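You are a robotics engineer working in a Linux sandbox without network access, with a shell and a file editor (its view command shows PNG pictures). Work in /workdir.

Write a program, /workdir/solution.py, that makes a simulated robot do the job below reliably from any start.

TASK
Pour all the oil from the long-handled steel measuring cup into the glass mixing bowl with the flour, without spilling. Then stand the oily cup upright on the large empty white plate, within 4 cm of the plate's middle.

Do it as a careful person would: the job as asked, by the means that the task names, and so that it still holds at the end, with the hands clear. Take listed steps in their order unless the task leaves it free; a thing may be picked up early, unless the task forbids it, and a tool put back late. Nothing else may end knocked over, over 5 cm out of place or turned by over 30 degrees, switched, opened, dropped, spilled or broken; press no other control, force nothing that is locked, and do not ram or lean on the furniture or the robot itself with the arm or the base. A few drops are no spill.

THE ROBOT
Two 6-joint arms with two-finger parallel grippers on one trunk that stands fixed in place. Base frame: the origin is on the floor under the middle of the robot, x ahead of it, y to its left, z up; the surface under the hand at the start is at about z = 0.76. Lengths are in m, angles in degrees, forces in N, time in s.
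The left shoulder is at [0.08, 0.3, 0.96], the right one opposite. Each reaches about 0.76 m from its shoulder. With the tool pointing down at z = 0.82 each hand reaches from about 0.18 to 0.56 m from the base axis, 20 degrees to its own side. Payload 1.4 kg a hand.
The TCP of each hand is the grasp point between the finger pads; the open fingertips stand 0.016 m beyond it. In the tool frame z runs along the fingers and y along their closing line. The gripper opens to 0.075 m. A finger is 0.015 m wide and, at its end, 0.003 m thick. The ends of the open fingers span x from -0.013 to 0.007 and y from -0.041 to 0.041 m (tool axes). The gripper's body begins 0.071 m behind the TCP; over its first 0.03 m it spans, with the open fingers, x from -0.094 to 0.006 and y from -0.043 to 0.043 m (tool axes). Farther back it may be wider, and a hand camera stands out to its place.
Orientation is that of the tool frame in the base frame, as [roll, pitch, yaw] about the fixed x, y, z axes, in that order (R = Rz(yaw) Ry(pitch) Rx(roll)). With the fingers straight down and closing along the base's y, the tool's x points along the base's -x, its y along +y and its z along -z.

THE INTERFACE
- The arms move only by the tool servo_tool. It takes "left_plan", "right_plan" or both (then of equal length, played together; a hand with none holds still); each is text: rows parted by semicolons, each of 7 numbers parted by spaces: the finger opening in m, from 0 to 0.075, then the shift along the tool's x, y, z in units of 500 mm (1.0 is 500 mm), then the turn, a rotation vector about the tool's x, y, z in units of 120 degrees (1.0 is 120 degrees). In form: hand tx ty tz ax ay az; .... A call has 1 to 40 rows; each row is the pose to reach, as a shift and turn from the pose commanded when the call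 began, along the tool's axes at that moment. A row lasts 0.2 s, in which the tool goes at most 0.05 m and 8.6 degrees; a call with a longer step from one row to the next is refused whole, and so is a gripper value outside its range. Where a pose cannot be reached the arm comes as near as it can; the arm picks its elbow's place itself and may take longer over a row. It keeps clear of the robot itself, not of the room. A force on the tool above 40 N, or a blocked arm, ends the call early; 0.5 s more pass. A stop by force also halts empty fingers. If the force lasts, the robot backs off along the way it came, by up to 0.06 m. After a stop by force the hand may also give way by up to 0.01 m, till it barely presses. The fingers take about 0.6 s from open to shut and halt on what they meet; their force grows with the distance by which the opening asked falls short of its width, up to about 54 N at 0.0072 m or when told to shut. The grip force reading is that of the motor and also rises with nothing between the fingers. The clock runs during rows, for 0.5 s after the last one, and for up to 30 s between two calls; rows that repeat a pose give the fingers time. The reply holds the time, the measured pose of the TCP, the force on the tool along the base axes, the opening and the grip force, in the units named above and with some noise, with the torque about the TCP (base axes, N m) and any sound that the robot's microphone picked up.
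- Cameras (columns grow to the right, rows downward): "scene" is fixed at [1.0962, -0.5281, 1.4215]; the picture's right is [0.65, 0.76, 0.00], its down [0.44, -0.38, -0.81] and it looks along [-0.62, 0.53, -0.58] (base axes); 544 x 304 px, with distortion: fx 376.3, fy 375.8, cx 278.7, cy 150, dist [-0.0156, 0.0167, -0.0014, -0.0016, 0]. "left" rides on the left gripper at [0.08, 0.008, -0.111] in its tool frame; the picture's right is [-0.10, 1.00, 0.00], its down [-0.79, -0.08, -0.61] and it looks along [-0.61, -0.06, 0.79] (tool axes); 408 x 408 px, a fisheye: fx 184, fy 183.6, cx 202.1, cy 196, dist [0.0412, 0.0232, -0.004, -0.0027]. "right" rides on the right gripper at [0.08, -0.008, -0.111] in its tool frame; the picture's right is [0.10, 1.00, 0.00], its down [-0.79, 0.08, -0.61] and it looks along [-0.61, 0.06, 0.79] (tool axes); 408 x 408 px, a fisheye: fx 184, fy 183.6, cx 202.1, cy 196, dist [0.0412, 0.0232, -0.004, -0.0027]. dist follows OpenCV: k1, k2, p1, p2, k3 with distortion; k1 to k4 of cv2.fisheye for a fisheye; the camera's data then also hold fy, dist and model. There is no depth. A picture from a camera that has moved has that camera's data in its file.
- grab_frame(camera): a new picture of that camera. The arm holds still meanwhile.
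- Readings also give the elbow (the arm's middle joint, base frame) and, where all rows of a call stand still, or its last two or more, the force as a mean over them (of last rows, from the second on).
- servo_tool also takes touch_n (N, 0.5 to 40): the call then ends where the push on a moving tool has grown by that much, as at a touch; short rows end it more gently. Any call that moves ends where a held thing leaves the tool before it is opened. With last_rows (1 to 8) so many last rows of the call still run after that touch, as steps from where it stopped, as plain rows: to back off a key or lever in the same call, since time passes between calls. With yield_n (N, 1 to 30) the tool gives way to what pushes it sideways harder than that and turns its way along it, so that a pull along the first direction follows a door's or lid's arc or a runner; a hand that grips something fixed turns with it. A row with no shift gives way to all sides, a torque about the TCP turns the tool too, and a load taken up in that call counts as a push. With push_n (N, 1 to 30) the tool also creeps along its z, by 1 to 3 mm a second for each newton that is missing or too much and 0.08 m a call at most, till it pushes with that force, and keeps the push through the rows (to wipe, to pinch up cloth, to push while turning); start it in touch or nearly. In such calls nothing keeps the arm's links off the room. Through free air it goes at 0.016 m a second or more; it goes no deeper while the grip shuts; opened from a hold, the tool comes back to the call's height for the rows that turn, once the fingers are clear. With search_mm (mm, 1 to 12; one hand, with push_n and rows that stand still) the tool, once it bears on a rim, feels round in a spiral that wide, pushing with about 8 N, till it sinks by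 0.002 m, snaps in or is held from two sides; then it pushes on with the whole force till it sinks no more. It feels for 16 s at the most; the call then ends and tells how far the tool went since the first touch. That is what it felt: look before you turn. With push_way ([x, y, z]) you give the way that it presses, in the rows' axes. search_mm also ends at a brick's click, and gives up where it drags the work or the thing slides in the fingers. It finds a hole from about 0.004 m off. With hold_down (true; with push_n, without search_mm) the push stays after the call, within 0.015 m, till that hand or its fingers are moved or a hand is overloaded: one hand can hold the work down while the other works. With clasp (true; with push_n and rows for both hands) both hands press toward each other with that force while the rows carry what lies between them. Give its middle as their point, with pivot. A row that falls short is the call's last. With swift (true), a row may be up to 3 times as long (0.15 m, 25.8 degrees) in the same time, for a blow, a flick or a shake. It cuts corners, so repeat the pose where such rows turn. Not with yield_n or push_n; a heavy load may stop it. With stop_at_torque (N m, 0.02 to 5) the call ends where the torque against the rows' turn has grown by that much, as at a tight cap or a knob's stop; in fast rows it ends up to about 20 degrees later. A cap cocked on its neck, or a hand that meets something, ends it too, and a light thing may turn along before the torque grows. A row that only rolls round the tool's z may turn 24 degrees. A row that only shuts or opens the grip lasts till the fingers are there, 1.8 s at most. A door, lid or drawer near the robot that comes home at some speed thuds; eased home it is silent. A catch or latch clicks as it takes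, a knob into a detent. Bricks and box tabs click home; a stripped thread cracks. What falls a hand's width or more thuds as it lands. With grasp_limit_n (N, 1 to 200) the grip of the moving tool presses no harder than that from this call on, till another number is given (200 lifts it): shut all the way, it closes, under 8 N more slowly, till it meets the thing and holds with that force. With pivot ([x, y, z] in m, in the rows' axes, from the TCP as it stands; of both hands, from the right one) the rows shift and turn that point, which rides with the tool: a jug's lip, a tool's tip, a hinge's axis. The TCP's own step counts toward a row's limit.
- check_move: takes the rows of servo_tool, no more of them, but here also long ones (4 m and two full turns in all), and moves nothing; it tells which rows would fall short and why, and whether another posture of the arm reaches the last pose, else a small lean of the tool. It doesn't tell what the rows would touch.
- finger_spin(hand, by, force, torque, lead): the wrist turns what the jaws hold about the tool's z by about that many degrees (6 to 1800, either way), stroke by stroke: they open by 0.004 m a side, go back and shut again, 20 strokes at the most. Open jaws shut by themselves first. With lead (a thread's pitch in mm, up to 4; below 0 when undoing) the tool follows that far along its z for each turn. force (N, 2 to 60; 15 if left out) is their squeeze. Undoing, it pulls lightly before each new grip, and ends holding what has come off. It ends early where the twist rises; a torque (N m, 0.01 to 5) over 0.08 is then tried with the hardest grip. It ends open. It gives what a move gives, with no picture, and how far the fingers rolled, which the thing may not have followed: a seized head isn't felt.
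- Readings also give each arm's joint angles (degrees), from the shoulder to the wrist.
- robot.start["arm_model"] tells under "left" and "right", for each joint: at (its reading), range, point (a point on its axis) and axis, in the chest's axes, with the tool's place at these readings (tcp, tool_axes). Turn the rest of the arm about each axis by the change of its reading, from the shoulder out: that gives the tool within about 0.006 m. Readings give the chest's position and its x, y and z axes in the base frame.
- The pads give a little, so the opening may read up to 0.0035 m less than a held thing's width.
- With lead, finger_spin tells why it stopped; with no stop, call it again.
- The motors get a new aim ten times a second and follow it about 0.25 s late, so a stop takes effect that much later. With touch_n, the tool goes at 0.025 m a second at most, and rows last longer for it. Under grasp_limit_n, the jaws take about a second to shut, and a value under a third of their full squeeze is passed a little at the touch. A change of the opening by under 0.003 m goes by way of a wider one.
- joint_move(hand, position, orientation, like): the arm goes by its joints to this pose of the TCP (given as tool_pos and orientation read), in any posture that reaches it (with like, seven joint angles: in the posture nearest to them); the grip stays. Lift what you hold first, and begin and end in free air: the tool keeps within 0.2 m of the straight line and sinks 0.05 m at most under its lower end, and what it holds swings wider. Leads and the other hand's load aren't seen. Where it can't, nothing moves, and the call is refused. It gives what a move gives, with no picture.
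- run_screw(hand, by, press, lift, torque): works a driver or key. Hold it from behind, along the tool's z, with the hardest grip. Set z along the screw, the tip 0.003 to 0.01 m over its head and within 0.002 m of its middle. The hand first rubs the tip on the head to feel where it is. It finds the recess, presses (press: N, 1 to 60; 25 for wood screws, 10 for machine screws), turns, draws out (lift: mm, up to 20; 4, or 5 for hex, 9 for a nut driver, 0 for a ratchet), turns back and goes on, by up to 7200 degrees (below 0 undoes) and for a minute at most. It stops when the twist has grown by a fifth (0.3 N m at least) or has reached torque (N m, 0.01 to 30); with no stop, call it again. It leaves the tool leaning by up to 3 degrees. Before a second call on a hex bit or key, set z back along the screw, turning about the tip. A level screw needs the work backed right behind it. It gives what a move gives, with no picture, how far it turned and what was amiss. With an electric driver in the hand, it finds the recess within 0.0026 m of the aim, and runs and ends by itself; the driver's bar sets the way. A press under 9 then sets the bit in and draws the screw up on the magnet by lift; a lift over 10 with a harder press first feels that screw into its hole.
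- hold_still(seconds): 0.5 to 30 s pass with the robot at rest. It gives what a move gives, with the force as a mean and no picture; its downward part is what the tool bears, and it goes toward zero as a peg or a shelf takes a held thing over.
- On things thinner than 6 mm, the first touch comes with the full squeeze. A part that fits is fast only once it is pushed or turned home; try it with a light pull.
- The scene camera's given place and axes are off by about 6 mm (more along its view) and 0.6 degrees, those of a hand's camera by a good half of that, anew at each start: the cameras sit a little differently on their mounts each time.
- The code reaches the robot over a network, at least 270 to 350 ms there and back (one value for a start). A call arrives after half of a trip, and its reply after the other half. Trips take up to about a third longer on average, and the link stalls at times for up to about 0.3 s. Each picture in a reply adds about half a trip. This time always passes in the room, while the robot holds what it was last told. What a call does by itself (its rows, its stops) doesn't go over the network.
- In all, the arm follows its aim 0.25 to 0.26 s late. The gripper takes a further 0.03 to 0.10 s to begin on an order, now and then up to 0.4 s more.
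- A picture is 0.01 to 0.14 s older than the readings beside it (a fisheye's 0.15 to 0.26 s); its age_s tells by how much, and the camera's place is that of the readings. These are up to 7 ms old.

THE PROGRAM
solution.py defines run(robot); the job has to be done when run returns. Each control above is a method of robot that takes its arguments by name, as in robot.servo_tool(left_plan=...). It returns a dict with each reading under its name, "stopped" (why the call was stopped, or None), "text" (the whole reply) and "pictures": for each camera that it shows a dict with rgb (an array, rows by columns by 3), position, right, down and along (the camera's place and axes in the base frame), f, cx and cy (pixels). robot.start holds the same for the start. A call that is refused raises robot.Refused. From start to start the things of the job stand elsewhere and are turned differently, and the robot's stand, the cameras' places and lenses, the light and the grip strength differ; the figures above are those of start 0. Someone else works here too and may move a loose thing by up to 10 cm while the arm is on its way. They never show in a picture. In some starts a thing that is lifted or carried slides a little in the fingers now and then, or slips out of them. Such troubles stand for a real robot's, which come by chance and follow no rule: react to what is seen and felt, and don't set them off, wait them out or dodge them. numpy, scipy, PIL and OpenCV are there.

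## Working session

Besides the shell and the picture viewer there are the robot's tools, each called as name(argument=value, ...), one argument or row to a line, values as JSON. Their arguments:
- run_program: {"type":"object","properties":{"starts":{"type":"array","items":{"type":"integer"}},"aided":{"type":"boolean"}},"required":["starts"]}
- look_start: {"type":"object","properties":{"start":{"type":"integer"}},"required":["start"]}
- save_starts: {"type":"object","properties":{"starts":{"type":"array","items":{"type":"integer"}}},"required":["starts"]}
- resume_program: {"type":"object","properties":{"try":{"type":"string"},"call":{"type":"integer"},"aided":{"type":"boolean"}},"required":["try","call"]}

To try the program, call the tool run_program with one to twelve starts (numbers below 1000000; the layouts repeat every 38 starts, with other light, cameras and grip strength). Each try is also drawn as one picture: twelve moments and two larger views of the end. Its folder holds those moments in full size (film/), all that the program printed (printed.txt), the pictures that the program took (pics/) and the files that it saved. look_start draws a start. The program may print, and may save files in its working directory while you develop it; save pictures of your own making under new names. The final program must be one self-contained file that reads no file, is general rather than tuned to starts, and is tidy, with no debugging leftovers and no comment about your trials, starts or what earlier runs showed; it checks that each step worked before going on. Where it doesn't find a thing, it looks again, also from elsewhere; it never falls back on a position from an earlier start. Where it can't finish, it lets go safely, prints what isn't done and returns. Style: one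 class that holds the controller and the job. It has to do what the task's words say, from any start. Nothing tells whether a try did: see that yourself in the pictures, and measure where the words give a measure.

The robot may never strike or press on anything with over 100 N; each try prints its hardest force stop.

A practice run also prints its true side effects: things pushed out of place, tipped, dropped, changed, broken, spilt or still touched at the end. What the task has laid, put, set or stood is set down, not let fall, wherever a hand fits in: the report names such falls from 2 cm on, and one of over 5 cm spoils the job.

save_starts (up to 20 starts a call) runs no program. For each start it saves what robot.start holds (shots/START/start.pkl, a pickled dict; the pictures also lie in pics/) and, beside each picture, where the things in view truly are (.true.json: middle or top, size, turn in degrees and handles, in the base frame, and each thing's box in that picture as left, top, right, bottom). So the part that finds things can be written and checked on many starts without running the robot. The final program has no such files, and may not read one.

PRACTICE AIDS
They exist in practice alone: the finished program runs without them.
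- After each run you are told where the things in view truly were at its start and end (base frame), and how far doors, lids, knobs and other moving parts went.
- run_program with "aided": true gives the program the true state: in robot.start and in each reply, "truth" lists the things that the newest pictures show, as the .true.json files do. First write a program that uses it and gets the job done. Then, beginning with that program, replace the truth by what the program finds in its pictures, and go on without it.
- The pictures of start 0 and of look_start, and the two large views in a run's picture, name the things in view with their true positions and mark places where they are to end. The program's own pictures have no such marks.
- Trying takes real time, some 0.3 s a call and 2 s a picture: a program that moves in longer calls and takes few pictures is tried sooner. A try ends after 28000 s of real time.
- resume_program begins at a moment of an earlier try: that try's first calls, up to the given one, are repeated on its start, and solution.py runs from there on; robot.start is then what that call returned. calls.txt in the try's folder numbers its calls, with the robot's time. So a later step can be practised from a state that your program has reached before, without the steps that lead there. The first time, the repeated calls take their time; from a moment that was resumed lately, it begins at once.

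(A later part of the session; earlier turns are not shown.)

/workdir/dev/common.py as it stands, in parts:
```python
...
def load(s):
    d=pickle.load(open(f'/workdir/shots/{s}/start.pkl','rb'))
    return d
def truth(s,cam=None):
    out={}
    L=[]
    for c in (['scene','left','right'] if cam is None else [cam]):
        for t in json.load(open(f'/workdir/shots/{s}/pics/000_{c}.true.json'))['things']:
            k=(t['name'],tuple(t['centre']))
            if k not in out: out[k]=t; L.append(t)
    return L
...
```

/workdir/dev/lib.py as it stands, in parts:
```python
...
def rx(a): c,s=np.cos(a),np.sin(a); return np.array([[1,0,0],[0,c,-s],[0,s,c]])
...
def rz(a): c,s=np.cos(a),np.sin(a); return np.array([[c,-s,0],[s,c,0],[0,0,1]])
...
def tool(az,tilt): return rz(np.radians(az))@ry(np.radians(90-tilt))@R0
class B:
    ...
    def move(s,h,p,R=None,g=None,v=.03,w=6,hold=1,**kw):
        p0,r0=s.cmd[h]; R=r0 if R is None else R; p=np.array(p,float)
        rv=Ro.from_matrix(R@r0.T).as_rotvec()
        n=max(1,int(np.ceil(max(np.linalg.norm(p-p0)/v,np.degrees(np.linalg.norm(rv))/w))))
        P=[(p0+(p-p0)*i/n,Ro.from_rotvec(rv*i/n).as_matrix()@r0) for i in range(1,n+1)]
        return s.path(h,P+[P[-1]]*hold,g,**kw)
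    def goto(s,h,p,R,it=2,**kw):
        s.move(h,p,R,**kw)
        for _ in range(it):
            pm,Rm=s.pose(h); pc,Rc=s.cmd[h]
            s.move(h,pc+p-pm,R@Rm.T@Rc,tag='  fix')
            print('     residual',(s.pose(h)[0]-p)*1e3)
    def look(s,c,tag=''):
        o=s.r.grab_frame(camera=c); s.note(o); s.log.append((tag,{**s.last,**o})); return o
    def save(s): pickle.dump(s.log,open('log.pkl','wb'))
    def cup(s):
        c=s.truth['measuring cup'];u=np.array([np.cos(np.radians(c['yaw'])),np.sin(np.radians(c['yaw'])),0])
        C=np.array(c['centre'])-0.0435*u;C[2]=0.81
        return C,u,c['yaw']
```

```bash
cd /workdir/runs/003_start7; ls . pics film; head -c 3500 printed.txt; head -5 calls.txt
```

```text
.:
calls.txt
film
film.png
log.pkl
pics
printed.txt
solution.py

film:
00_0s.png
01_6s.png
02_8s.png
03_13s.png
04_18s.png
05_21s.png
06_25s.png
07_36s.png
08_36s.png
09_43s.png
10_44s.png
11_44s.png

pics:
000_left.json
000_left.png
000_right.json
000_right.png
000_scene.json
000_scene.png
007_left.json
007_left.png
008_scene.json
008_scene.png
012_left.json
012_left.png
013_scene.json
013_scene.png
017_left.json
017_left.png
018_scene.json
018_scene.png
020_left.json
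020_left.png
021_scene.json
021_scene.png
023_left.json
023_left.png
024_scene.json
024_scene.png
027_left.json
027_left.png
028_scene.json
028_scene.png
033_left.json
033_left.png
034_scene.json
034_scene.png
{'stopped': None, 'text': 'left hand would fall short: row 2 (row 2: joint 4 at its end (1 is at the shoulder); short by 0.403 m and 0.0 degrees; no clear posture reaches the last pose from here)', 'left hand would fall short': 'row 2 (row 2: joint 4 at its end (1 is at the shoulder); short by 0.403 m and 0.0 degrees; no clear posture reaches the last pose from here)', 'truth': [{'name': 'measuring cup', 'centre': [0.606, 0.03, 0.786], 'size': [0.165, 0.078, 0.052], 'yaw': 135.0, 'tilt': 0, 'foot_top_z': [0.76, 0.812], 'handles': [[0.572, 0.064, 0.81]]}, {'name': 'glass mixing bowl', 'centre': [0.596, -0.218, 0.805], 'size': [0.202, 0.199, 0.089], 'yaw': 135.0, 'tilt': 0, 'foot_top_z': [0.761, 0.85]}, {'name': 'side plate', 'centre': [0.658, 0.225, 0.77], 'size': [0.2, 0.197, 0.02], 'yaw': 134.0, 'tilt': 0, 'foot_top_z': [0.76, 0.78]}, {'name': 'oil bottle', 'centre': [0.431, -0.222, 0.868], 'size': [0.084, 0.084, 0.214], 'yaw': 135.0, 'tilt': 0, 'foot_top_z': [0.761, 0.975]}, {'name': 'bottle cap', 'centre': [0.431, -0.222, 0.97], 'size': [0.075, 0.075, 0.024], 'yaw': 135.0, 'tilt': 0, 'foot_top_z': [0.958, 0.982]}, {'name': 'striped place mat', 'centre': [0.556, -0.456, 0.761], 'size': [0.455, 0.31, 0.001], 'yaw': 135.0, 'tilt': 0, 'foot_top_z': [0.76, 0.761]}, {'name': 'plate', 'centre': [0.476, -0.065, 0.776], 'size': [0.169, 0.169, 0.03], 'yaw': 135.0, 'tilt': 0, 'foot_top_z': [0.761, 0.791]}, {'name': 'striped place mat', 'centre': [0.294, -0.17, 0.761], 'size': [0.455, 0.31, 0.001], 'yaw': -137.0, 'tilt': 0, 'foot_top_z': [0.76, 0.761]}, {'name': 'egg', 'centre':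 [0.719, -0.16, 0.783], 'size': [0.045, 0.058, 0.045], 'yaw': 139.0, 'tilt': 18, 'foot_top_z': [0.75, 0.816]}, {'name': 'food cover', 'centre': [0.599, -0.577, 0.84], 'size': [0.322, 0.44, 0.157], 'yaw': 128.0, 'tilt': 0, 'foot_top_z': [0.761, 0.919], 'handles': [[0.599, -0.577, 0.91]]}, {'name': 'measuring spoon', 'centre': [0.778, -0.207, 0.771], 'size': [0.134, 0.042, 0.02], 'yaw': -4.0, 'tilt': 0, 'foot_top_z': [0.761, 0.781]}, {'name': 'fried meat patty', 'centre': [0.681, -0.525, 0.773], 'size': [0.076, 0.047, 0.02], 'yaw': -120.0, 'tilt': 15, 'foot_top_z': [0.756, 0.79]}, {'name': 'saucer', 'centre': [0.681, -0.524, 0.775], 'size': [0.154, 0.15, 0.027], 'yaw': 135.0, 'tilt': 0, 'foot_top_z': [0.761, 0.788]}, {'name': 'striped place mat', 'centre': [0.826, -0.254, 0.761], 'size': [0.455, 0.31, 0.001], 'yaw': 135.0, 'tilt': 0, 'foot_top_z': [0.76, 0.761]}, {'name': 'whisk', 'centre': [0.826, -0.252, 0.779], 'size': [0.269, 0.061, 0.057], 'yaw': -146.0, 'tilt': 15, 'foot_top_z': [0.733, 0.826]}, {'name': 'striped place mat', 'centre': [0.338, -0.643, 0.761], 'size': [0.455, 0.31, 0.002], 'yaw': 135.0, 'tilt': 0, 'foot_top_z': [0.76, 0.763]}], 'pictures': {}}
up t 1.8 pos [0.3975 0.2985 0.959 ] err mm [-1.9 -0.9 -4.9] deg [ 0.   0.9 -0.1] F [0.0, 0.3, -1.7] open 0.075 0.1 None []
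time_s: 1.8
left_tool_pos: [0.3975, 0.2985, 0.959]
left_orientation: [179.6, -0.4, 179.4]
left_wrist_force: [0.0, 0.3, -1.7]
left_torque: [0.02, -0.01, -0.03]
left_opening: 0.075
left_grasp_force: 0.1
left_joint angles: [0.5, 24.8, 0.0, 79.1, 76.4, 90.4, -0.1]
left_elbow: [0.192, 0.298, 1.2003]
right_tool_pos: [0.497, -0.3011, 0.8777]
right_orientation: [179.6, 0.3, -179.9]
right_wrist_force: [0.6, -0.1, -1.0]
right_torque: [0.03, -0.03, 0.01]
right_opening: 0.0751
right_grasp_force: 0.0
right_joint angles: [-0.3, 51.9, 0.0, 53.0, 74.9, 89.6, -0.3]
right_elbow: [0.2893, -0.3018, 1.1231]
left j1 0.2 s check_move
2 1.8 s servo_tool
3 5.0 s servo_tool
4 6.2 s servo_tool
5 7.4 s servo_tool
```

View /workdir/runs/003_start7/film.png

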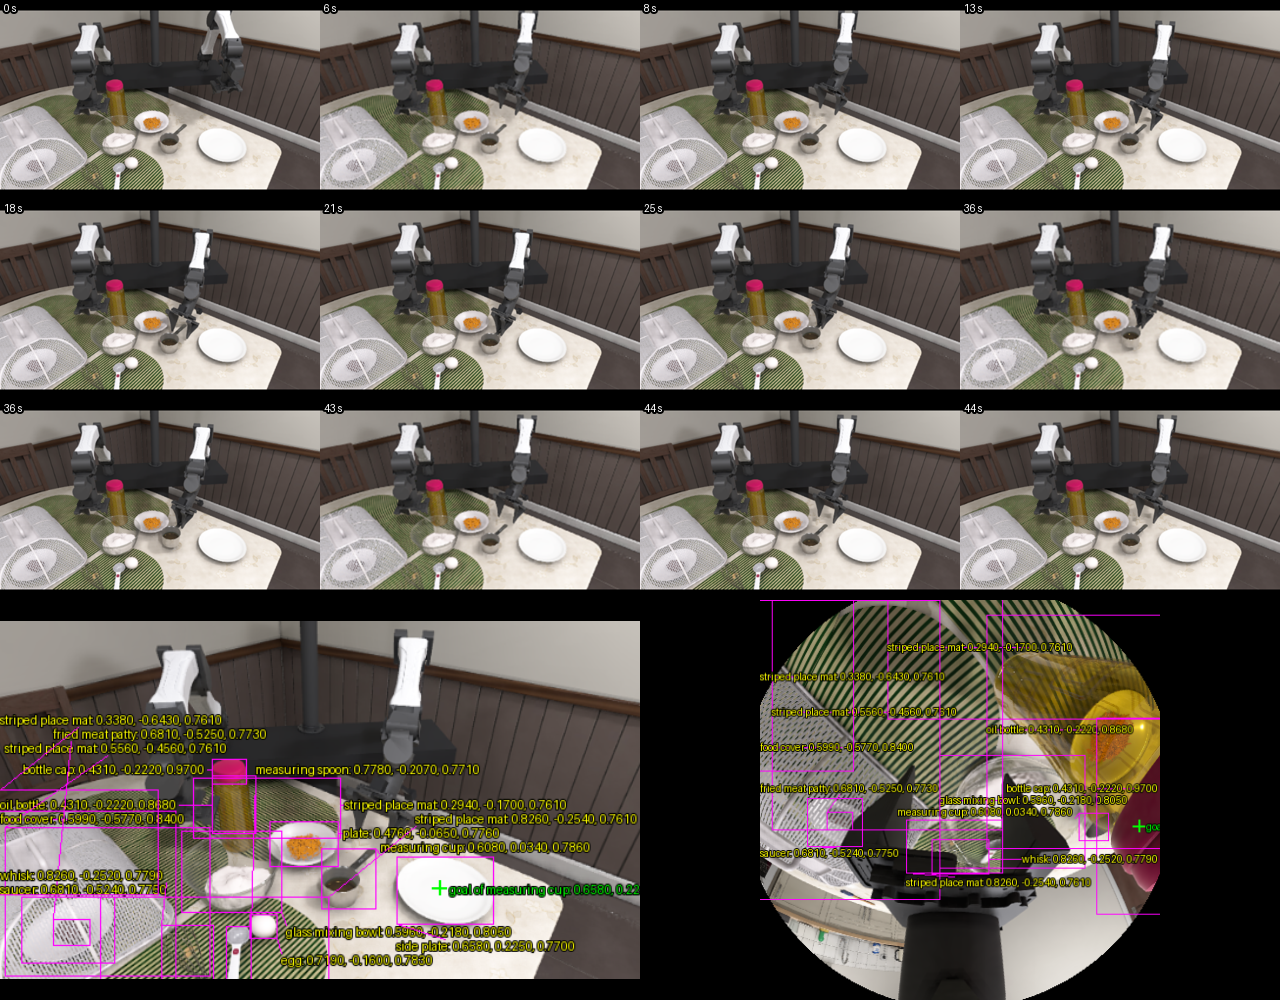

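```bash
cd /workdir/runs/003_start7; python3 -c "
import cv2,numpy as np
f=[cv2.resize(cv2.imread(f'pics/{n}_left.png'),None,fx=1.5,fy=1.5,interpolation=cv2.INTER_CUBIC)[::-1,::-1] for n in ['007','012','017','020','023','033']]
cv2.imwrite('/workdir/out/a.png',np.vstack([np.hstack(f[:3]),np.hstack(f[3:])]))"
```

```text
(no output)
```

View /workdir/out/a.png

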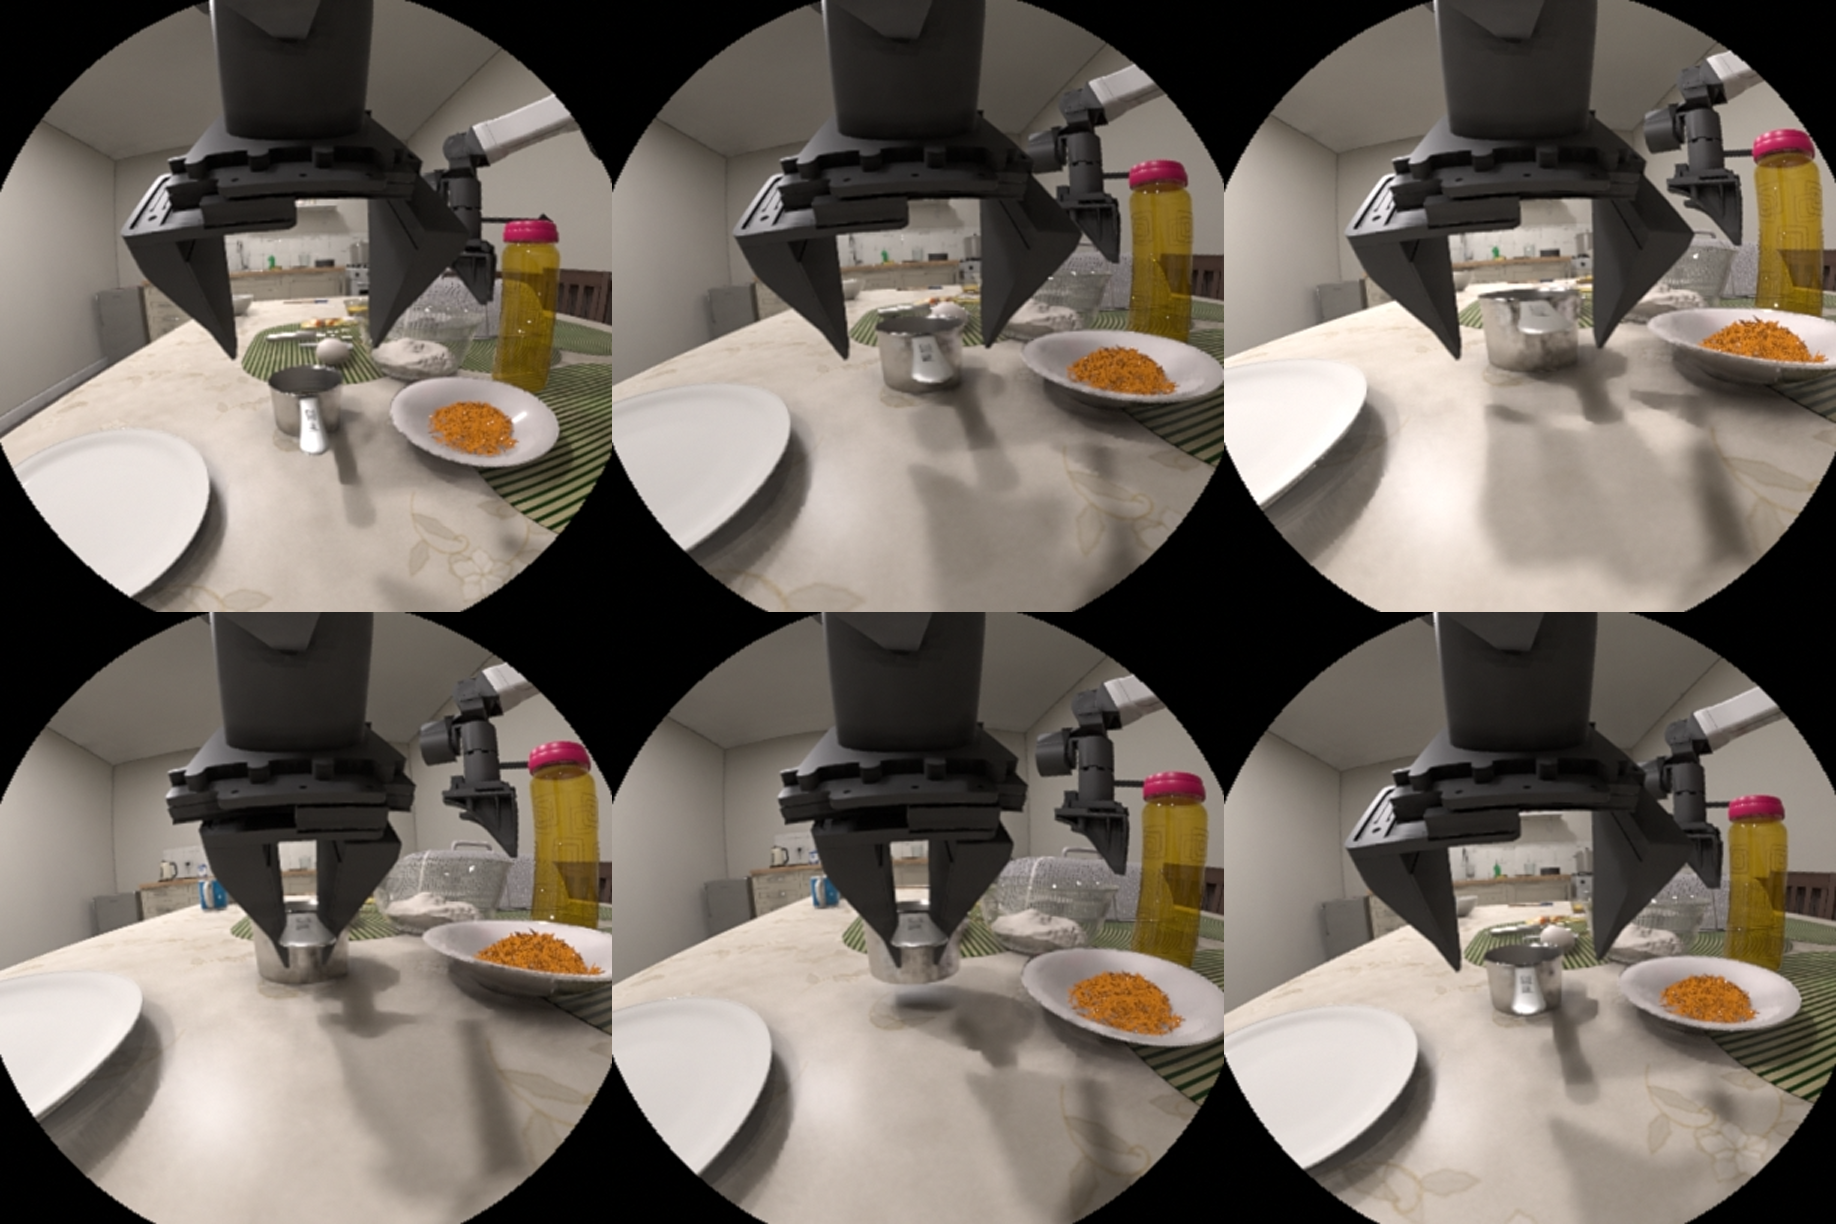

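```bash
cd /workdir/dev; cat > cam.py <<'E'
import numpy as np, cv2
class Cam:
    def __init__(s,p):
        s.p=np.array(p['position'],float); M=np.array([p['right'],p['down'],p['along']],float)
        U,_,V=np.linalg.svd(M); s.M=U@V
        s.f=np.array([p['f'],p.get('fy',p['f'])]); s.c=np.array([p['cx'],p['cy']]); s.d=np.array(p['dist']); s.fish=p['model']=='fisheye'; s.rgb=p['rgb']
    def proj(s,X):
        v=(np.asarray(X,float)-s.p)@s.M.T
        if s.fish:
            r=np.hypot(v[...,0],v[...,1])+1e-12; t=np.arctan2(r,v[...,2]); t2=t*t; k=s.d
            td=t*(1+t2*(k[0]+t2*(k[1]+t2*(k[2]+t2*k[3]))))
            return v[...,:2]*(td/r)[...,None]*s.f+s.c
        x=v[...,0]/v[...,2];y=v[...,1]/v[...,2];r2=x*x+y*y;k1,k2,p1,p2,k3=s.d
        g=1+r2*(k1+r2*(k2+r2*k3))
        return np.stack([x*g+2*p1*x*y+p2*(r2+2*x*x),y*g+p1*(r2+2*y*y)+2*p2*x*y],-1)*s.f+s.c
E
python3 -c "
from cam import *; import pickle
log=pickle.load(open('../runs/003_start7/log.pkl','rb'))
P=[(t,o['pictures']['left']) for t,o in log if 'left' in o.get('pictures',{})][1:]
C=np.array([.606,.03,0])-.0435*np.array([-.7071,.7071,0]);u=np.array([-.7071,.7071,0]);n=np.array([.7071,.7071,0])
a=np.linspace(0,6.283,40);circ=np.stack([np.cos(a),np.sin(a),0*a],1)
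out=[]
for t,p in P[:3]:
    c=Cam(p);m=c.proj(C+[0,0,.79]+.02*u).astype(int);k=5
    im=cv2.resize(p['rgb'][m[1]-60:m[1]+60,m[0]-60:m[0]+60],None,fx=k,fy=k,interpolation=cv2.INTER_CUBIC)
    for X in np.vstack([C+circ*.039+[0,0,.812],C+circ*.031+[0,0,.76],[C+u*d+n*w+[0,0,.811] for d in np.linspace(.04,.126,8) for w in (-.009,.009)]]):
        q=(c.proj(X)-(m-60)+.5)*k-.5; cv2.circle(im,tuple(q.round().astype(int)),1,(255,0,0),-1)
    out.append(im[::-1,::-1])
cv2.imwrite('../out/a.png',np.hstack(out)[:,:,::-1])
"
```

```text
(no output)
```

View /workdir/out/a.png

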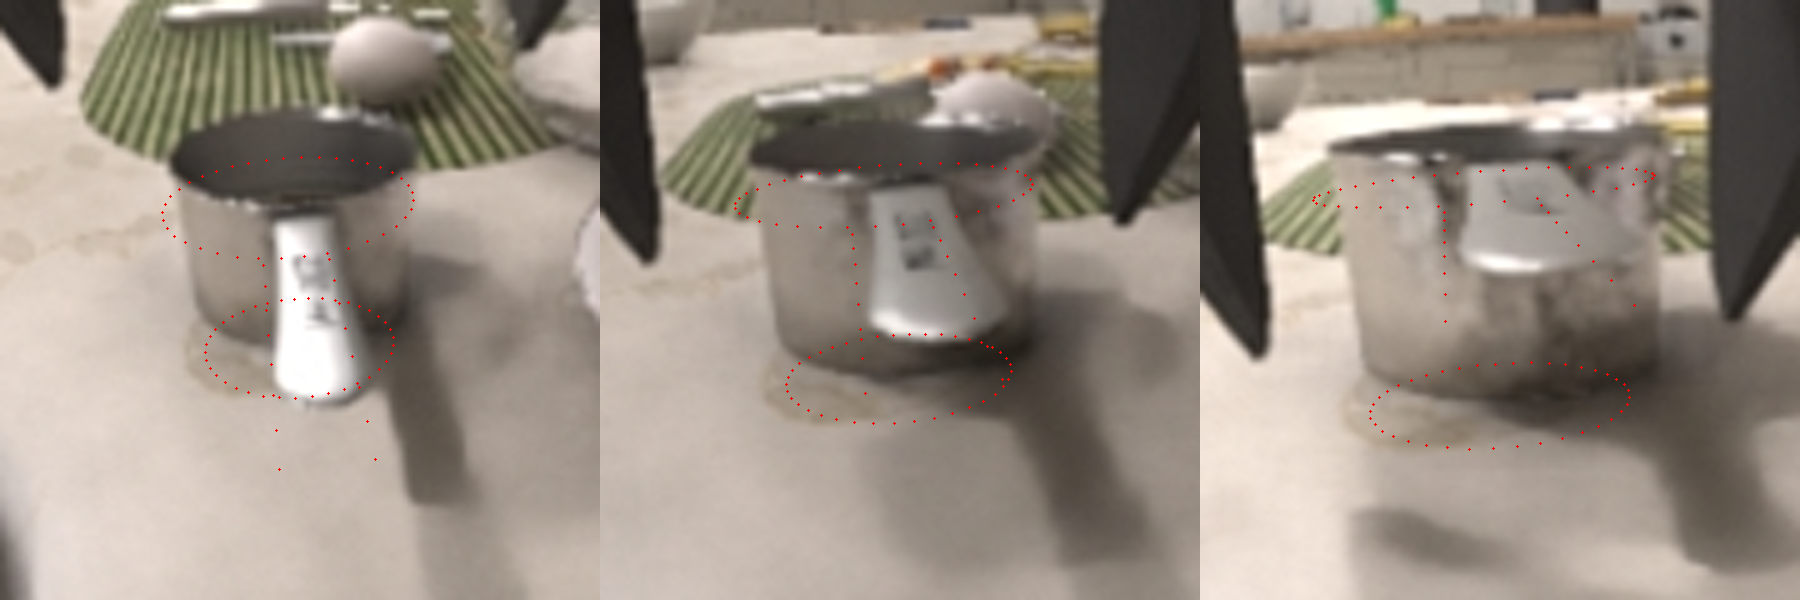

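```bash
cd /workdir
cat dev/lib.py > solution.py; cat >> solution.py <<'E'
def run(robot):
    b=B(robot); h='left'
    def both(t):
        b.look(h,t); b.look('scene',t); b.look('right',t); c=b.truth['measuring cup']; print('   TRUE',t,c['centre'],c['yaw'],c['tilt'],c['handles'])
    try:
        C,u,yaw=b.cup()
        b.move('right',b.cmd['right'][0]+[0,0,.06],tag='r up')
        b.move('right',[.48,-.36,1.06],tool(10,25),tag='r park')
        b.move(h,b.cmd[h][0]+[0,0,.08],tag='up')
        R=tool(yaw+180,52); G=C+0.08*u
        b.move(h,G-0.08*R[:,2]+[0,0,.08],R,tag='pre'); both('pre')
        b.move(h,G-0.04*R[:,2],R,tag='pre2'); b.look(h,'pre2')
        b.goto(h,G,R,tag='at',v=.01,it=1)
        b.move(h,b.cmd[h][0],g=0.0,hold=4,tag='shut')
        both('shut')
        Rc0=rz(np.radians(yaw)); Rg=Rc0.T@R; pg=Rc0.T@(G-C)
        def hand(c,yaw,roll):
            Rc=rz(np.radians(yaw))@rx(np.radians(roll)); return c+Rc@pg,Rc@Rg
        b.goto(h,*hand(C+[0,0,.12],yaw,0),v=.015,it=1,tag='lift'); both('lift')
        Bw=np.array(b.truth['glass mixing bowl']['centre']); Bw[2]=.925
        y2=np.degrees(np.arctan2(.3-Bw[1],.06-Bw[0]))+5
        u2=rz(np.radians(y2))[:,0]; left=-rz(np.radians(y2))[:,1]
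        T=Bw+.02*u2
        def at(r): return hand(T-left*(.039*np.cos(np.radians(r))+.005),y2,r)
        b.goto(h,*at(0),v=.015,it=1,tag='over'); both('over')
        for r in (30,50,65,80,95,110,120):
            b.goto(h,*at(r),w=3,it=1,tag=f'roll{r}'); both(f'roll{r}')
        robot.hold_still(seconds=4); both('drain')
        for r in (80,40,0): b.move(h,*at(r),w=6,tag='back')
        both('back')
        P=np.array(b.truth['side plate']['centre']); P[2]=.925
        y3=np.degrees(np.arctan2(.3-P[1],.06-P[0]));u3=rz(np.radians(y3))[:,0]
        b.goto(h,*hand(P-.02*u3,y3,0),it=1,tag='plate'); both('plate')
        P[2]=.85
        b.goto(h,*hand(P-.02*u3,y3,0),it=1,tag='plate low'); both('low')
        for k in range(12):
            b.move(h,b.cmd[h][0]-[0,0,.005],tag='down',hold=2); b.look(h,'down');c=b.truth['measuring cup'];print('     ',c['centre'],c['tilt'],c['foot_top_z'],b.last['left_torque'])
        b.move(h,b.cmd[h][0],g=0.05,hold=4,tag='open')
        b.move(h,b.cmd[h][0]-0.08*b.cmd[h][1][:,2],tag='back')
        both('end')
    finally: b.save()
E
```

```text
(no output)
```

run_program(
  starts=[7],
  aided=true,
)

```text
start 7: the program ran to its end; ended at 118 s after 109 calls; force stops 0; side effects: none; picture: runs/004_start7/film.png
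truly, at the start (base frame, m): measuring cup middle [0.606, 0.03, 0.786], turned 135.0 degrees; glass mixing bowl middle [0.596, -0.218, 0.805], turned 135.0 degrees; side plate middle [0.658, 0.225, 0.77], turned 134.0 degrees; oil bottle middle [0.431, -0.222, 0.868], turned 135.0 degrees; bottle cap middle [0.431, -0.222, 0.97], turned 135.0 degrees; striped place mat middle [0.556, -0.456, 0.761], turned 135.0 degrees; plate middle [0.476, -0.065, 0.776], turned 135.0 degrees; striped place mat middle [0.294, -0.17, 0.761], turned -137.0 degrees; egg middle [0.719, -0.16, 0.783], turned 139.0 degrees; food cover middle [0.599, -0.577, 0.84], turned 128.0 degrees; measuring spoon middle [0.778, -0.207, 0.771], turned -4.0 degrees; fried meat patty middle [0.681, -0.525, 0.773], turned -120.0 degrees; saucer middle [0.681, -0.524, 0.775], turned 135.0 degrees; striped place mat middle [0.826, -0.254, 0.761], turned 135.0 degrees; whisk middle [0.826, -0.252, 0.779], turned -146.0 degrees; striped place mat middle [0.338, -0.643, 0.761], turned 135.0 degrees
truly, at the end (base frame, m): measuring cup middle [0.664, 0.262, 0.79], turned 173.0 degrees; glass mixing bowl middle [0.596, -0.217, 0.805], turned 135.0 degrees; side plate middle [0.659, 0.227, 0.77], turned 132.0 degrees; bottle cap middle [0.43, -0.221, 0.97], turned 137.0 degrees; oil bottle middle [0.43, -0.221, 0.868], turned 137.0 degrees; striped place mat middle [0.556, -0.457, 0.761], turned 135.0 degrees; food cover middle [0.599, -0.577, 0.84], turned 128.0 degrees; plate middle [0.476, -0.065, 0.776], turned 135.0 degrees; fried meat patty middle [0.681, -0.525, 0.773], turned -120.0 degrees; saucer middle [0.681, -0.524, 0.775], turned 135.0 degrees; striped place mat middle [0.294, -0.17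, 0.761], turned -138.0 degrees; egg middle [0.719, -0.159, 0.783], turned 138.0 degrees; striped place mat middle [0.338, -0.643, 0.761], turned 135.0 degrees; measuring spoon middle [0.779, -0.207, 0.771], turned -4.0 degrees
.6165 0.2583 0.8599] err mm [ -2.5  26.6 117.6] deg [ 15.3 -10.4   2.3] F [-2.2, -0.4, 0.9] open 0.0165 57.4 None []
      [0.654, 0.253, 0.835] 3 [0.806, 0.865] [0.06, 0.1, 0.0]
down t 95.3 pos [0.6173 0.2599 0.8549] err mm [ -1.7  28.2 117.6] deg [ 15.3 -10.4   2.5] F [-2.8, -0.4, -0.2] open 0.0165 56.4 None []
      [0.655, 0.255, 0.83] 3 [0.801, 0.86] [0.06, 0.07, 0.06]
down t 97.2 pos [0.6186 0.2602 0.8512] err mm [ -0.4  28.5 118.9] deg [ 15.2 -10.6   2.5] F [-1.3, -0.1, 0.6] open 0.0165 56.9 None []
      [0.657, 0.255, 0.827] 3 [0.797, 0.857] [0.04, 0.09, 0.03]
down t 99.0 pos [0.6195 0.2617 0.8462] err mm [  0.5  30.  118.9] deg [ 15.1 -10.5   2.5] F [-0.6, -0.6, 1.1] open 0.0165 57.3 None []
      [0.657, 0.256, 0.822] 3 [0.792, 0.851] [0.03, 0.14, 0.03]
down t 100.8 pos [0.6204 0.263  0.8409] err mm [  1.4  31.3 118.6] deg [ 15.1 -10.4   2.6] F [-0.9, -0.9, 1.0] open 0.0165 57.0 None []
      [0.658, 0.258, 0.817] 3 [0.787, 0.846] [0.01, 0.09, 0.04]
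down t 102.7 pos [0.621  0.2653 0.8364] err mm [  2.   33.6 119.1] deg [ 15.  -10.4   2.7] F [-2.3, 0.0, 1.1] open 0.0165 56.8 None []
      [0.659, 0.26, 0.812] 2 [0.782, 0.841] [0.03, 0.14, 0.08]
down t 104.5 pos [0.6217 0.267  0.8318] err mm [  2.7  35.3 119.5] deg [ 15.  -10.4   2.8] F [-1.9, -1.2, 1.4] open 0.0165 56.7 None []
      [0.66, 0.262, 0.807] 2 [0.778, 0.837] [0.0, 0.12, 0.07]
down t 106.4 pos [0.6232 0.2683 0.8283] err mm [  4.2  36.6 121. ] deg [ 14.9 -10.7   2.8] F [-1.3, -1.3, 1.1] open 0.0165 57.3 None []
      [0.661, 0.263, 0.804] 3 [0.774, 0.834] [-0.02, 0.09, 0.1]
down t 108.2 pos [0.6238 0.2688 0.8248] err mm [  4.8  37.1 122.5] deg [ 14.9 -10.7   2.7] F [-1.8, 0.2, 1.0] open 0.0165 57.3 None []
      [0.662, 0.263, 0.8] 3 [0.77, 0.831] [0.01, 0.08, 0.06]
down t 110.1 pos [0.6259 0.2683 0.8236] err mm [  6.9  36.6 126.3] deg [ 14.7 -11.4   2.6] F [-4.1, 0.0, 1.7] open 0.0165 57.1 None []
      [0.664, 0.262, 0.8] 3 [0.769, 0.831] [0.01, 0.06, 0.07]
down t 111.9 pos [0.6289 0.2681 0.8223] err mm [  9.9  36.4 130. ] deg [ 14.5 -12.1   2.4] F [-4.6, -0.6, 2.9] open 0.0165 57.1 None []
      [0.667, 0.261, 0.799] 4 [0.767, 0.831] [-0.04, 0.02, 0.0]
open t 114.4 pos [0.629  0.2698 0.8223] err mm [ 10.   38.1 130. ] deg [ 14.5 -12.1   2.5] F [-5.1, -0.4, 3.1] open 0.0497 0.1 None []
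back t 116.0 pos [0.5666 0.2783 0.8572] err mm [  1.1  22.9 110.4] deg [ 14.6 -11.    2.9] F [3.5, -1.8, -1.3] open 0.0497 0.1 None []
   TRUE end [0.664, 0.262, 0.79] 173.0 12 [[0.612, 0.267, 0.804]]
```

```bash
cd /workdir/runs/004_start7; grep -E " t [0-9]|TRUE" printed.txt | cut -c1-170 | head -56
```

```text
r up t 1.1 pos [ 0.4959 -0.3023  0.9312] err mm [-1.1 -1.4 -6.5] deg [-0.  -0.2 -0.2] F [11.0, -0.2, 3.2] open 0.0751 0.1 None []
r park t 3.1 pos [ 0.4802 -0.3593  1.049 ] err mm [  0.2   0.7 -11. ] deg [-0.1  0.3 -0.3] F [2.1, -0.3, 0.4] open 0.0751 0.0 None []
up t 4.7 pos [0.3976 0.2992 0.9588] err mm [-1.8 -0.2 -5.1] deg [ 0.   0.9 -0.1] F [-0.3, -0.5, -2.0] open 0.075 0.0 None []
pre t 8.1 pos [0.5359 0.1018 0.9465] err mm [0.3 1.4 7.2] deg [ 0.2 -0.4  0.9] F [0.4, 0.6, 1.7] open 0.075 0.0 None []
   TRUE pre [0.606, 0.03, 0.786] 135.0 0 [[0.572, 0.064, 0.81]]
pre2 t 11.2 pos [0.5592 0.0797 0.8409] err mm [1.3 1.6 6.3] deg [ 0.  -0.7  0. ] F [-0.2, 1.8, 1.5] open 0.075 0.1 None []
at t 13.5 pos [0.5789 0.0584 0.8138] err mm [-1.3  2.6  3.8] deg [ 0.  -0.4 -0.2] F [-5.0, 2.4, 1.1] open 0.075 0.0 None []
  fix t 14.7 pos [0.5815 0.0551 0.8114] err mm [0.  1.9 5.2] deg [-0.2 -0.4 -0.2] F [-4.7, 3.0, 0.7] open 0.075 0.1 None []
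shut t 16.9 pos [0.5813 0.0546 0.8108] err mm [-0.2  1.4  4.6] deg [-0.2 -0.4 -0.1] F [-4.3, 1.1, 0.3] open 0.017 57.0 None []
   TRUE shut [0.611, 0.034, 0.786] 136.0 1 [[0.576, 0.068, 0.81]]
lift t 21.1 pos [0.5721 0.0592 0.9059] err mm [ -8.1   3.4 -24.1] deg [1.2 3.4 0.1] F [0.5, 0.8, -3.8] open 0.017 57.5 None []
  fix t 22.2 pos [0.5797 0.0566 0.9276] err mm [ -8.6   4.2 -26.5] deg [1.7 4.1 0.3] F [0.1, -0.2, -3.7] open 0.017 56.6 None []
   TRUE lift [0.609, 0.036, 0.9] 136.0 1 [[0.574, 0.07, 0.924]]
over t 28.2 pos [ 0.4857 -0.1844  0.9166] err mm [-4.9  4.8 -8.4] deg [ 1.4  1.3 -0.7] F [-6.4, 7.2, -3.5] open 0.017 57.0 None []
  fix t 29.4 pos [ 0.4913 -0.1886  0.9217] err mm [ -4.2   5.4 -11.7] deg [ 1.8  1.7 -0.6] F [-3.7, 4.9, -1.7] open 0.017 57.1 None []
   TRUE over [0.528, -0.201, 0.893] 142.0 3 [[0.489, -0.172, 0.918]]
roll30 t 33.7 pos [ 0.4874 -0.1799  0.8989] err mm [ -6.5   5.3 -26.1] deg [3.5 2.3 0.2] F [7.1, -7.2, -0.4] open 0.017 56.8 None []
  fix t 34.9 pos [ 0.4937 -0.1853  0.9199] err mm [ -6.7   5.1 -31.2] deg [ 3.6  3.  -0. ] F [1.0, -0.9, -2.8] open 0.017 56.8 None []
   TRUE roll30 [0.525, -0.207, 0.89] 144.0 28 [[0.493, -0.169, 0.912]]
roll50 t 38.6 pos [ 0.4948 -0.1758  0.9144] err mm [ -4.6   2.6 -10.6] deg [2.1 1.5 0.4] F [2.6, -2.5, -0.6] open 0.0168 56.8 None []
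  fix t 39.9 pos [ 0.4986 -0.1783  0.9219] err mm [ -5.4   2.7 -13.7] deg [2.2 1.9 0.5] F [5.4, -4.8, -1.3] open 0.0168 56.4 None []
   TRUE roll50 [0.529, -0.205, 0.895] 145.0 48 [[0.5, -0.163, 0.913]]
roll65 t 43.2 pos [ 0.5025 -0.1717  0.9217] err mm [-2.3  0.  -3.3] deg [1.3 0.9 0.5] F [0.5, -0.9, 0.5] open 0.0167 57.1 None []
  fix t 44.4 pos [ 0.503  -0.1704  0.9217] err mm [-4.1  1.4 -6.6] deg [1.8 1.4 0.4] F [-3.9, 2.8, 1.2] open 0.0167 56.6 None []
   TRUE roll65 [0.534, -0.202, 0.898] 145.0 63 [[0.507, -0.157, 0.912]]
roll80 t 47.8 pos [ 0.5088 -0.1661  0.9234] err mm [-2.1 -1.9 -1.6] deg [1.1 0.7 0.1] F [-1.3, 0.1, 0.6] open 0.0167 57.2 None []
  fix t 49.0 pos [ 0.5103 -0.1638  0.9224] err mm [-2.7 -1.5 -4.2] deg [1.4 1.1 0. ] F [-2.9, 0.9, 0.0] open 0.0166 56.8 None []
   TRUE roll80 [0.543, -0.198, 0.903] 145.0 78 [[0.517, -0.152, 0.911]]
roll95 t 52.3 pos [ 0.5143 -0.1572  0.9197] err mm [-3.  -0.9 -5.3] deg [ 1.1  1.3 -0.1] F [-6.7, 4.7, 2.5] open 0.0166 57.1 None []
  fix t 53.5 pos [ 0.5174 -0.1568  0.9235] err mm [-2.9 -1.4 -6.8] deg [ 1.1  1.3 -0.2] F [-5.5, 3.9, 1.5] open 0.0166 56.9 None []
   TRUE roll95 [0.553, -0.194, 0.909] 145.0 94 [[0.527, -0.146, 0.911]]
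roll110 t 57.0 pos [ 0.5208 -0.1506  0.9205] err mm [-2.8 -2.  -4.5] deg [ 1.2  1.  -0.6] F [-3.6, 2.3, 1.4] open 0.0165 57.0 None []
  fix t 58.3 pos [ 0.5239 -0.1493  0.9257] err mm [-2.4 -2.8 -3.8] deg [ 1.   1.1 -0.4] F [-2.8, 1.5, 0.8] open 0.0165 57.0 None []
   TRUE roll110 [0.562, -0.187, 0.915] 145.0 109 [[0.535, -0.14, 0.912]]
roll120 t 60.8 pos [ 0.524  -0.1491  0.9206] err mm [-3.4 -5.3 -4.4] deg [ 8.  -5.2  0.6] F [0.1, 0.3, -1.5] open 0.0165 57.0 None []
  fix t 61.8 pos [ 0.5248 -0.1495  0.9211] err mm [ -6.1 -11.1  -8.3] deg [ 15.8 -10.4   1.6] F [2.9, -2.1, -2.4] open 0.0165 57.0 None []
   TRUE roll120 [0.564, -0.186, 0.909] 146.0 109 [[0.536, -0.139, 0.907]]
   TRUE drain [0.564, -0.185, 0.909] 146.0 109 [[0.536, -0.139, 0.906]]
back t 72.1 pos [ 0.5057 -0.168   0.8928] err mm [ -5.2  -3.8 -32.2] deg [16.4 -9.3  2.4] F [6.7, -4.0, -5.0] open 0.0165 57.2 None []
back t 74.5 pos [ 0.4933 -0.1862  0.9006] err mm [ -3.1  -4.1 -24.4] deg [ 15.3 -10.5   2.5] F [-3.3, 2.9, -1.4] open 0.0165 57.2 None []
back t 77.0 pos [ 0.4948 -0.1958  0.9189] err mm [ 4.2 -6.6 -6.1] deg [ 13.1 -12.    3.6] F [-0.5, 4.1, 1.7] open 0.0165 57.4 None []
   TRUE back [0.537, -0.202, 0.895] 144.0 21 [[0.492, -0.18, 0.916]]
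plate t 82.2 pos [0.5632 0.2128 1.0193] err mm [-35.3 -19.7  94.3] deg [15.2 -9.9  2.2] F [2.5, -1.6, -1.6] open 0.0165 56.9 None []
  fix t 84.0 pos [0.6121 0.2565 0.9513] err mm [-21.6   4.4 120.6] deg [ 15.3 -11.    2.4] F [-5.8, -0.5, -1.6] open 0.0165 57.4 None []
   TRUE plate [0.651, 0.252, 0.926] 174.0 2 [[0.601, 0.257, 0.949]]
plate low t 87.2 pos [0.5779 0.2332 0.9477] err mm [-20.6   0.7  97.7] deg [14.9 -9.2  2.2] F [4.4, -0.4, -0.6] open 0.0165 56.5 None []
  fix t 89.0 pos [0.6157 0.2571 0.8689] err mm [ -3.3  25.4 116.6] deg [ 15.5 -10.8   2.5] F [-4.9, -0.4, 1.0] open 0.0165 56.1 None []
   TRUE low [0.654, 0.252, 0.844] 174.0 3 [[0.605, 0.257, 0.867]]
down t 91.7 pos [0.6158 0.2578 0.864 ] err mm [ -3.2  26.1 116.7] deg [ 15.4 -10.5   2.3] F [-1.9, -1.5, 0.9] open 0.0165 57.1 None []
down t 93.5 pos [0.6165 0.2583 0.8599] err mm [ -2.5  26.6 117.6] deg [ 15.3 -10.4   2.3] F [-2.2, -0.4, 0.9] open 0.0165 57.4 None []
down t 95.3 pos [0.6173 0.2599 0.8549] err mm [ -1.7  28.2 117.6] deg [ 15.3 -10.4   2.5] F [-2.8, -0.4, -0.2] open 0.0165 56.4 None []
down t 97.2 pos [0.6186 0.2602 0.8512] err mm [ -0.4  28.5 118.9] deg [ 15.2 -10.6   2.5] F [-1.3, -0.1, 0.6] open 0.0165 56.9 None []
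down t 99.0 pos [0.6195 0.2617 0.8462] err mm [  0.5  30.  118.9] deg [ 15.1 -10.5   2.5] F [-0.6, -0.6, 1.1] open 0.0165 57.3 None []
down t 100.8 pos [0.6204 0.263  0.8409] err mm [  1.4  31.3 118.6] deg [ 15.1 -10.4   2.6] F [-0.9, -0.9, 1.0] open 0.0165 57.0 None []
down t 102.7 pos [0.621  0.2653 0.8364] err mm [  2.   33.6 119.1] deg [ 15.  -10.4   2.7] F [-2.3, 0.0, 1.1] open 0.0165 56.8 None []
down t 104.5 pos [0.6217 0.267  0.8318] err mm [  2.7  35.3 119.5] deg [ 15.  -10.4   2.8] F [-1.9, -1.2, 1.4] open 0.0165 56.7 None []
```

View /workdir/runs/004_start7/film.png

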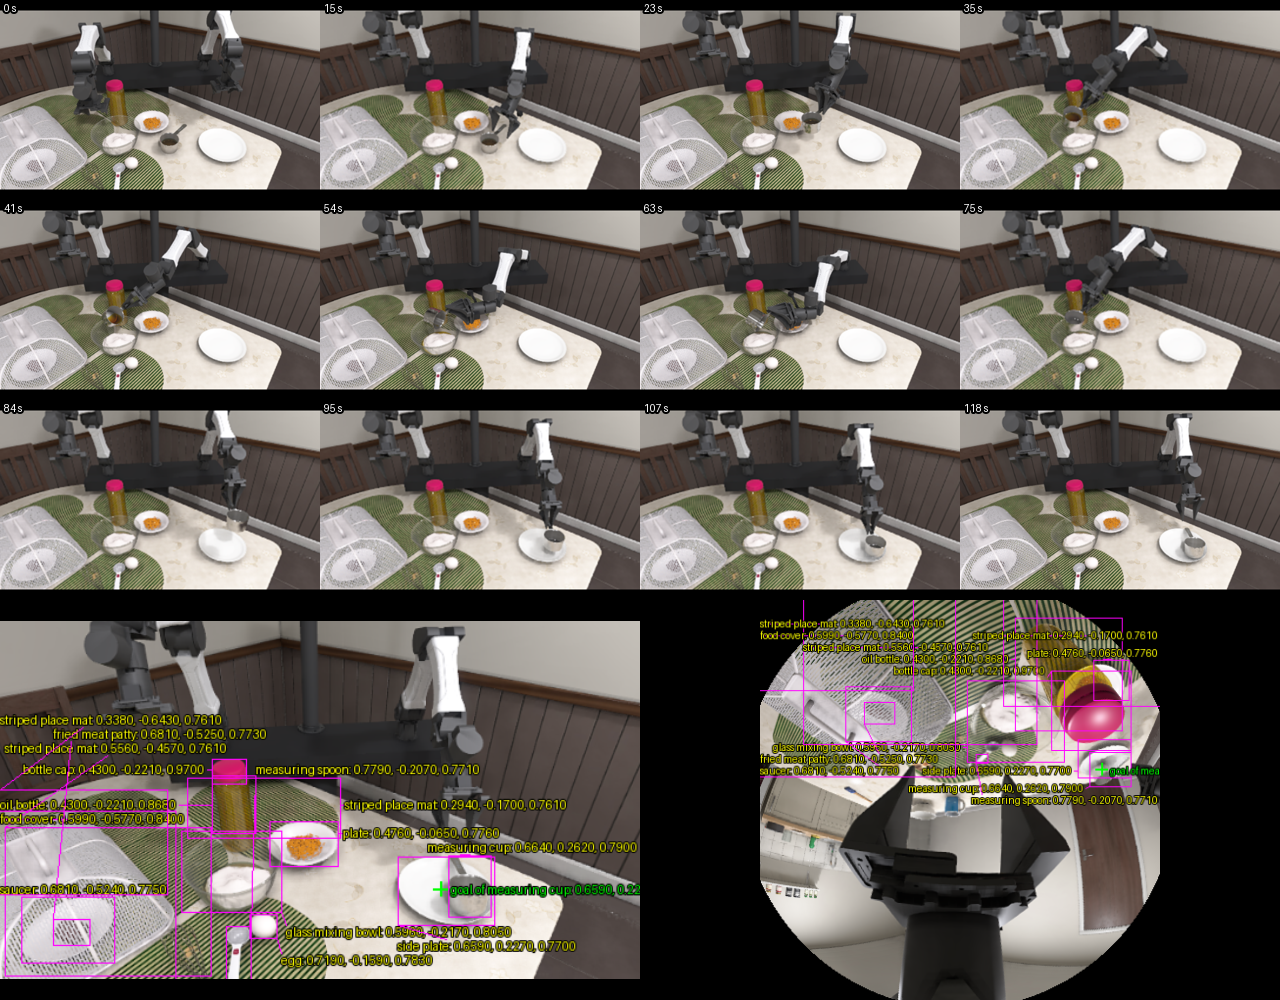

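```bash
cd /workdir/dev; python3 -c "
from cam import *; import pickle
log=pickle.load(open('../runs/004_start7/log.pkl','rb'))
tags=['over','roll50','roll65','roll80','roll95','drain','back']
rows=[]
for cam,hw in [('scene',50),('right',50),('left',90)]:
    r=[]
    for t,o in log:
        if t in tags and cam in o.get('pictures',{}):
            p=o['pictures'][cam];c=Cam(p);m=c.proj([.58,-.21,.86]).astype(int)
            im=cv2.getRectSubPix(p['rgb'],(2*hw,2*hw),(float(m[0]),float(m[1])))
            r.append(cv2.resize(im,(270,270),interpolation=cv2.INTER_CUBIC))
            if cam=='left': print(t,o['left_joint angles'])
    rows.append(np.hstack(r))
cv2.imwrite('../out/a.png',np.vstack(rows)[:,:,::-1])
prev=None
for t,o in log:
    for x in o.get('truth',[]):
        if x['name']=='oil bottle' and (x['centre'],x['yaw'])!=prev: prev=(x['centre'],x['yaw']); print(t,prev)
"
```

```text
over [50.4, 56.9, 0.0, 46.4, 25.8, 99.0, 7.1]
roll50 [38.0, 53.1, 0.0, 67.8, -3.7, 61.1, 42.9]
roll65 [35.0, 55.9, 0.0, 71.6, -17.5, 52.2, 57.7]
roll80 [32.9, 61.2, 0.0, 73.2, -35.4, 46.5, 76.1]
roll95 [31.7, 68.9, 0.0, 71.1, -54.3, 44.8, 96.9]
drain [31.6, 77.6, 0.0, 66.4, -70.0, 48.8, 117.7]
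back [55.3, 64.7, 0.0, 34.5, 29.8, 116.5, -1.7]
start ([0.431, -0.222, 0.868], 135.0)
back ([0.421, -0.236, 0.872], 135.0)
plate ([0.43, -0.221, 0.868], 137.0)
```

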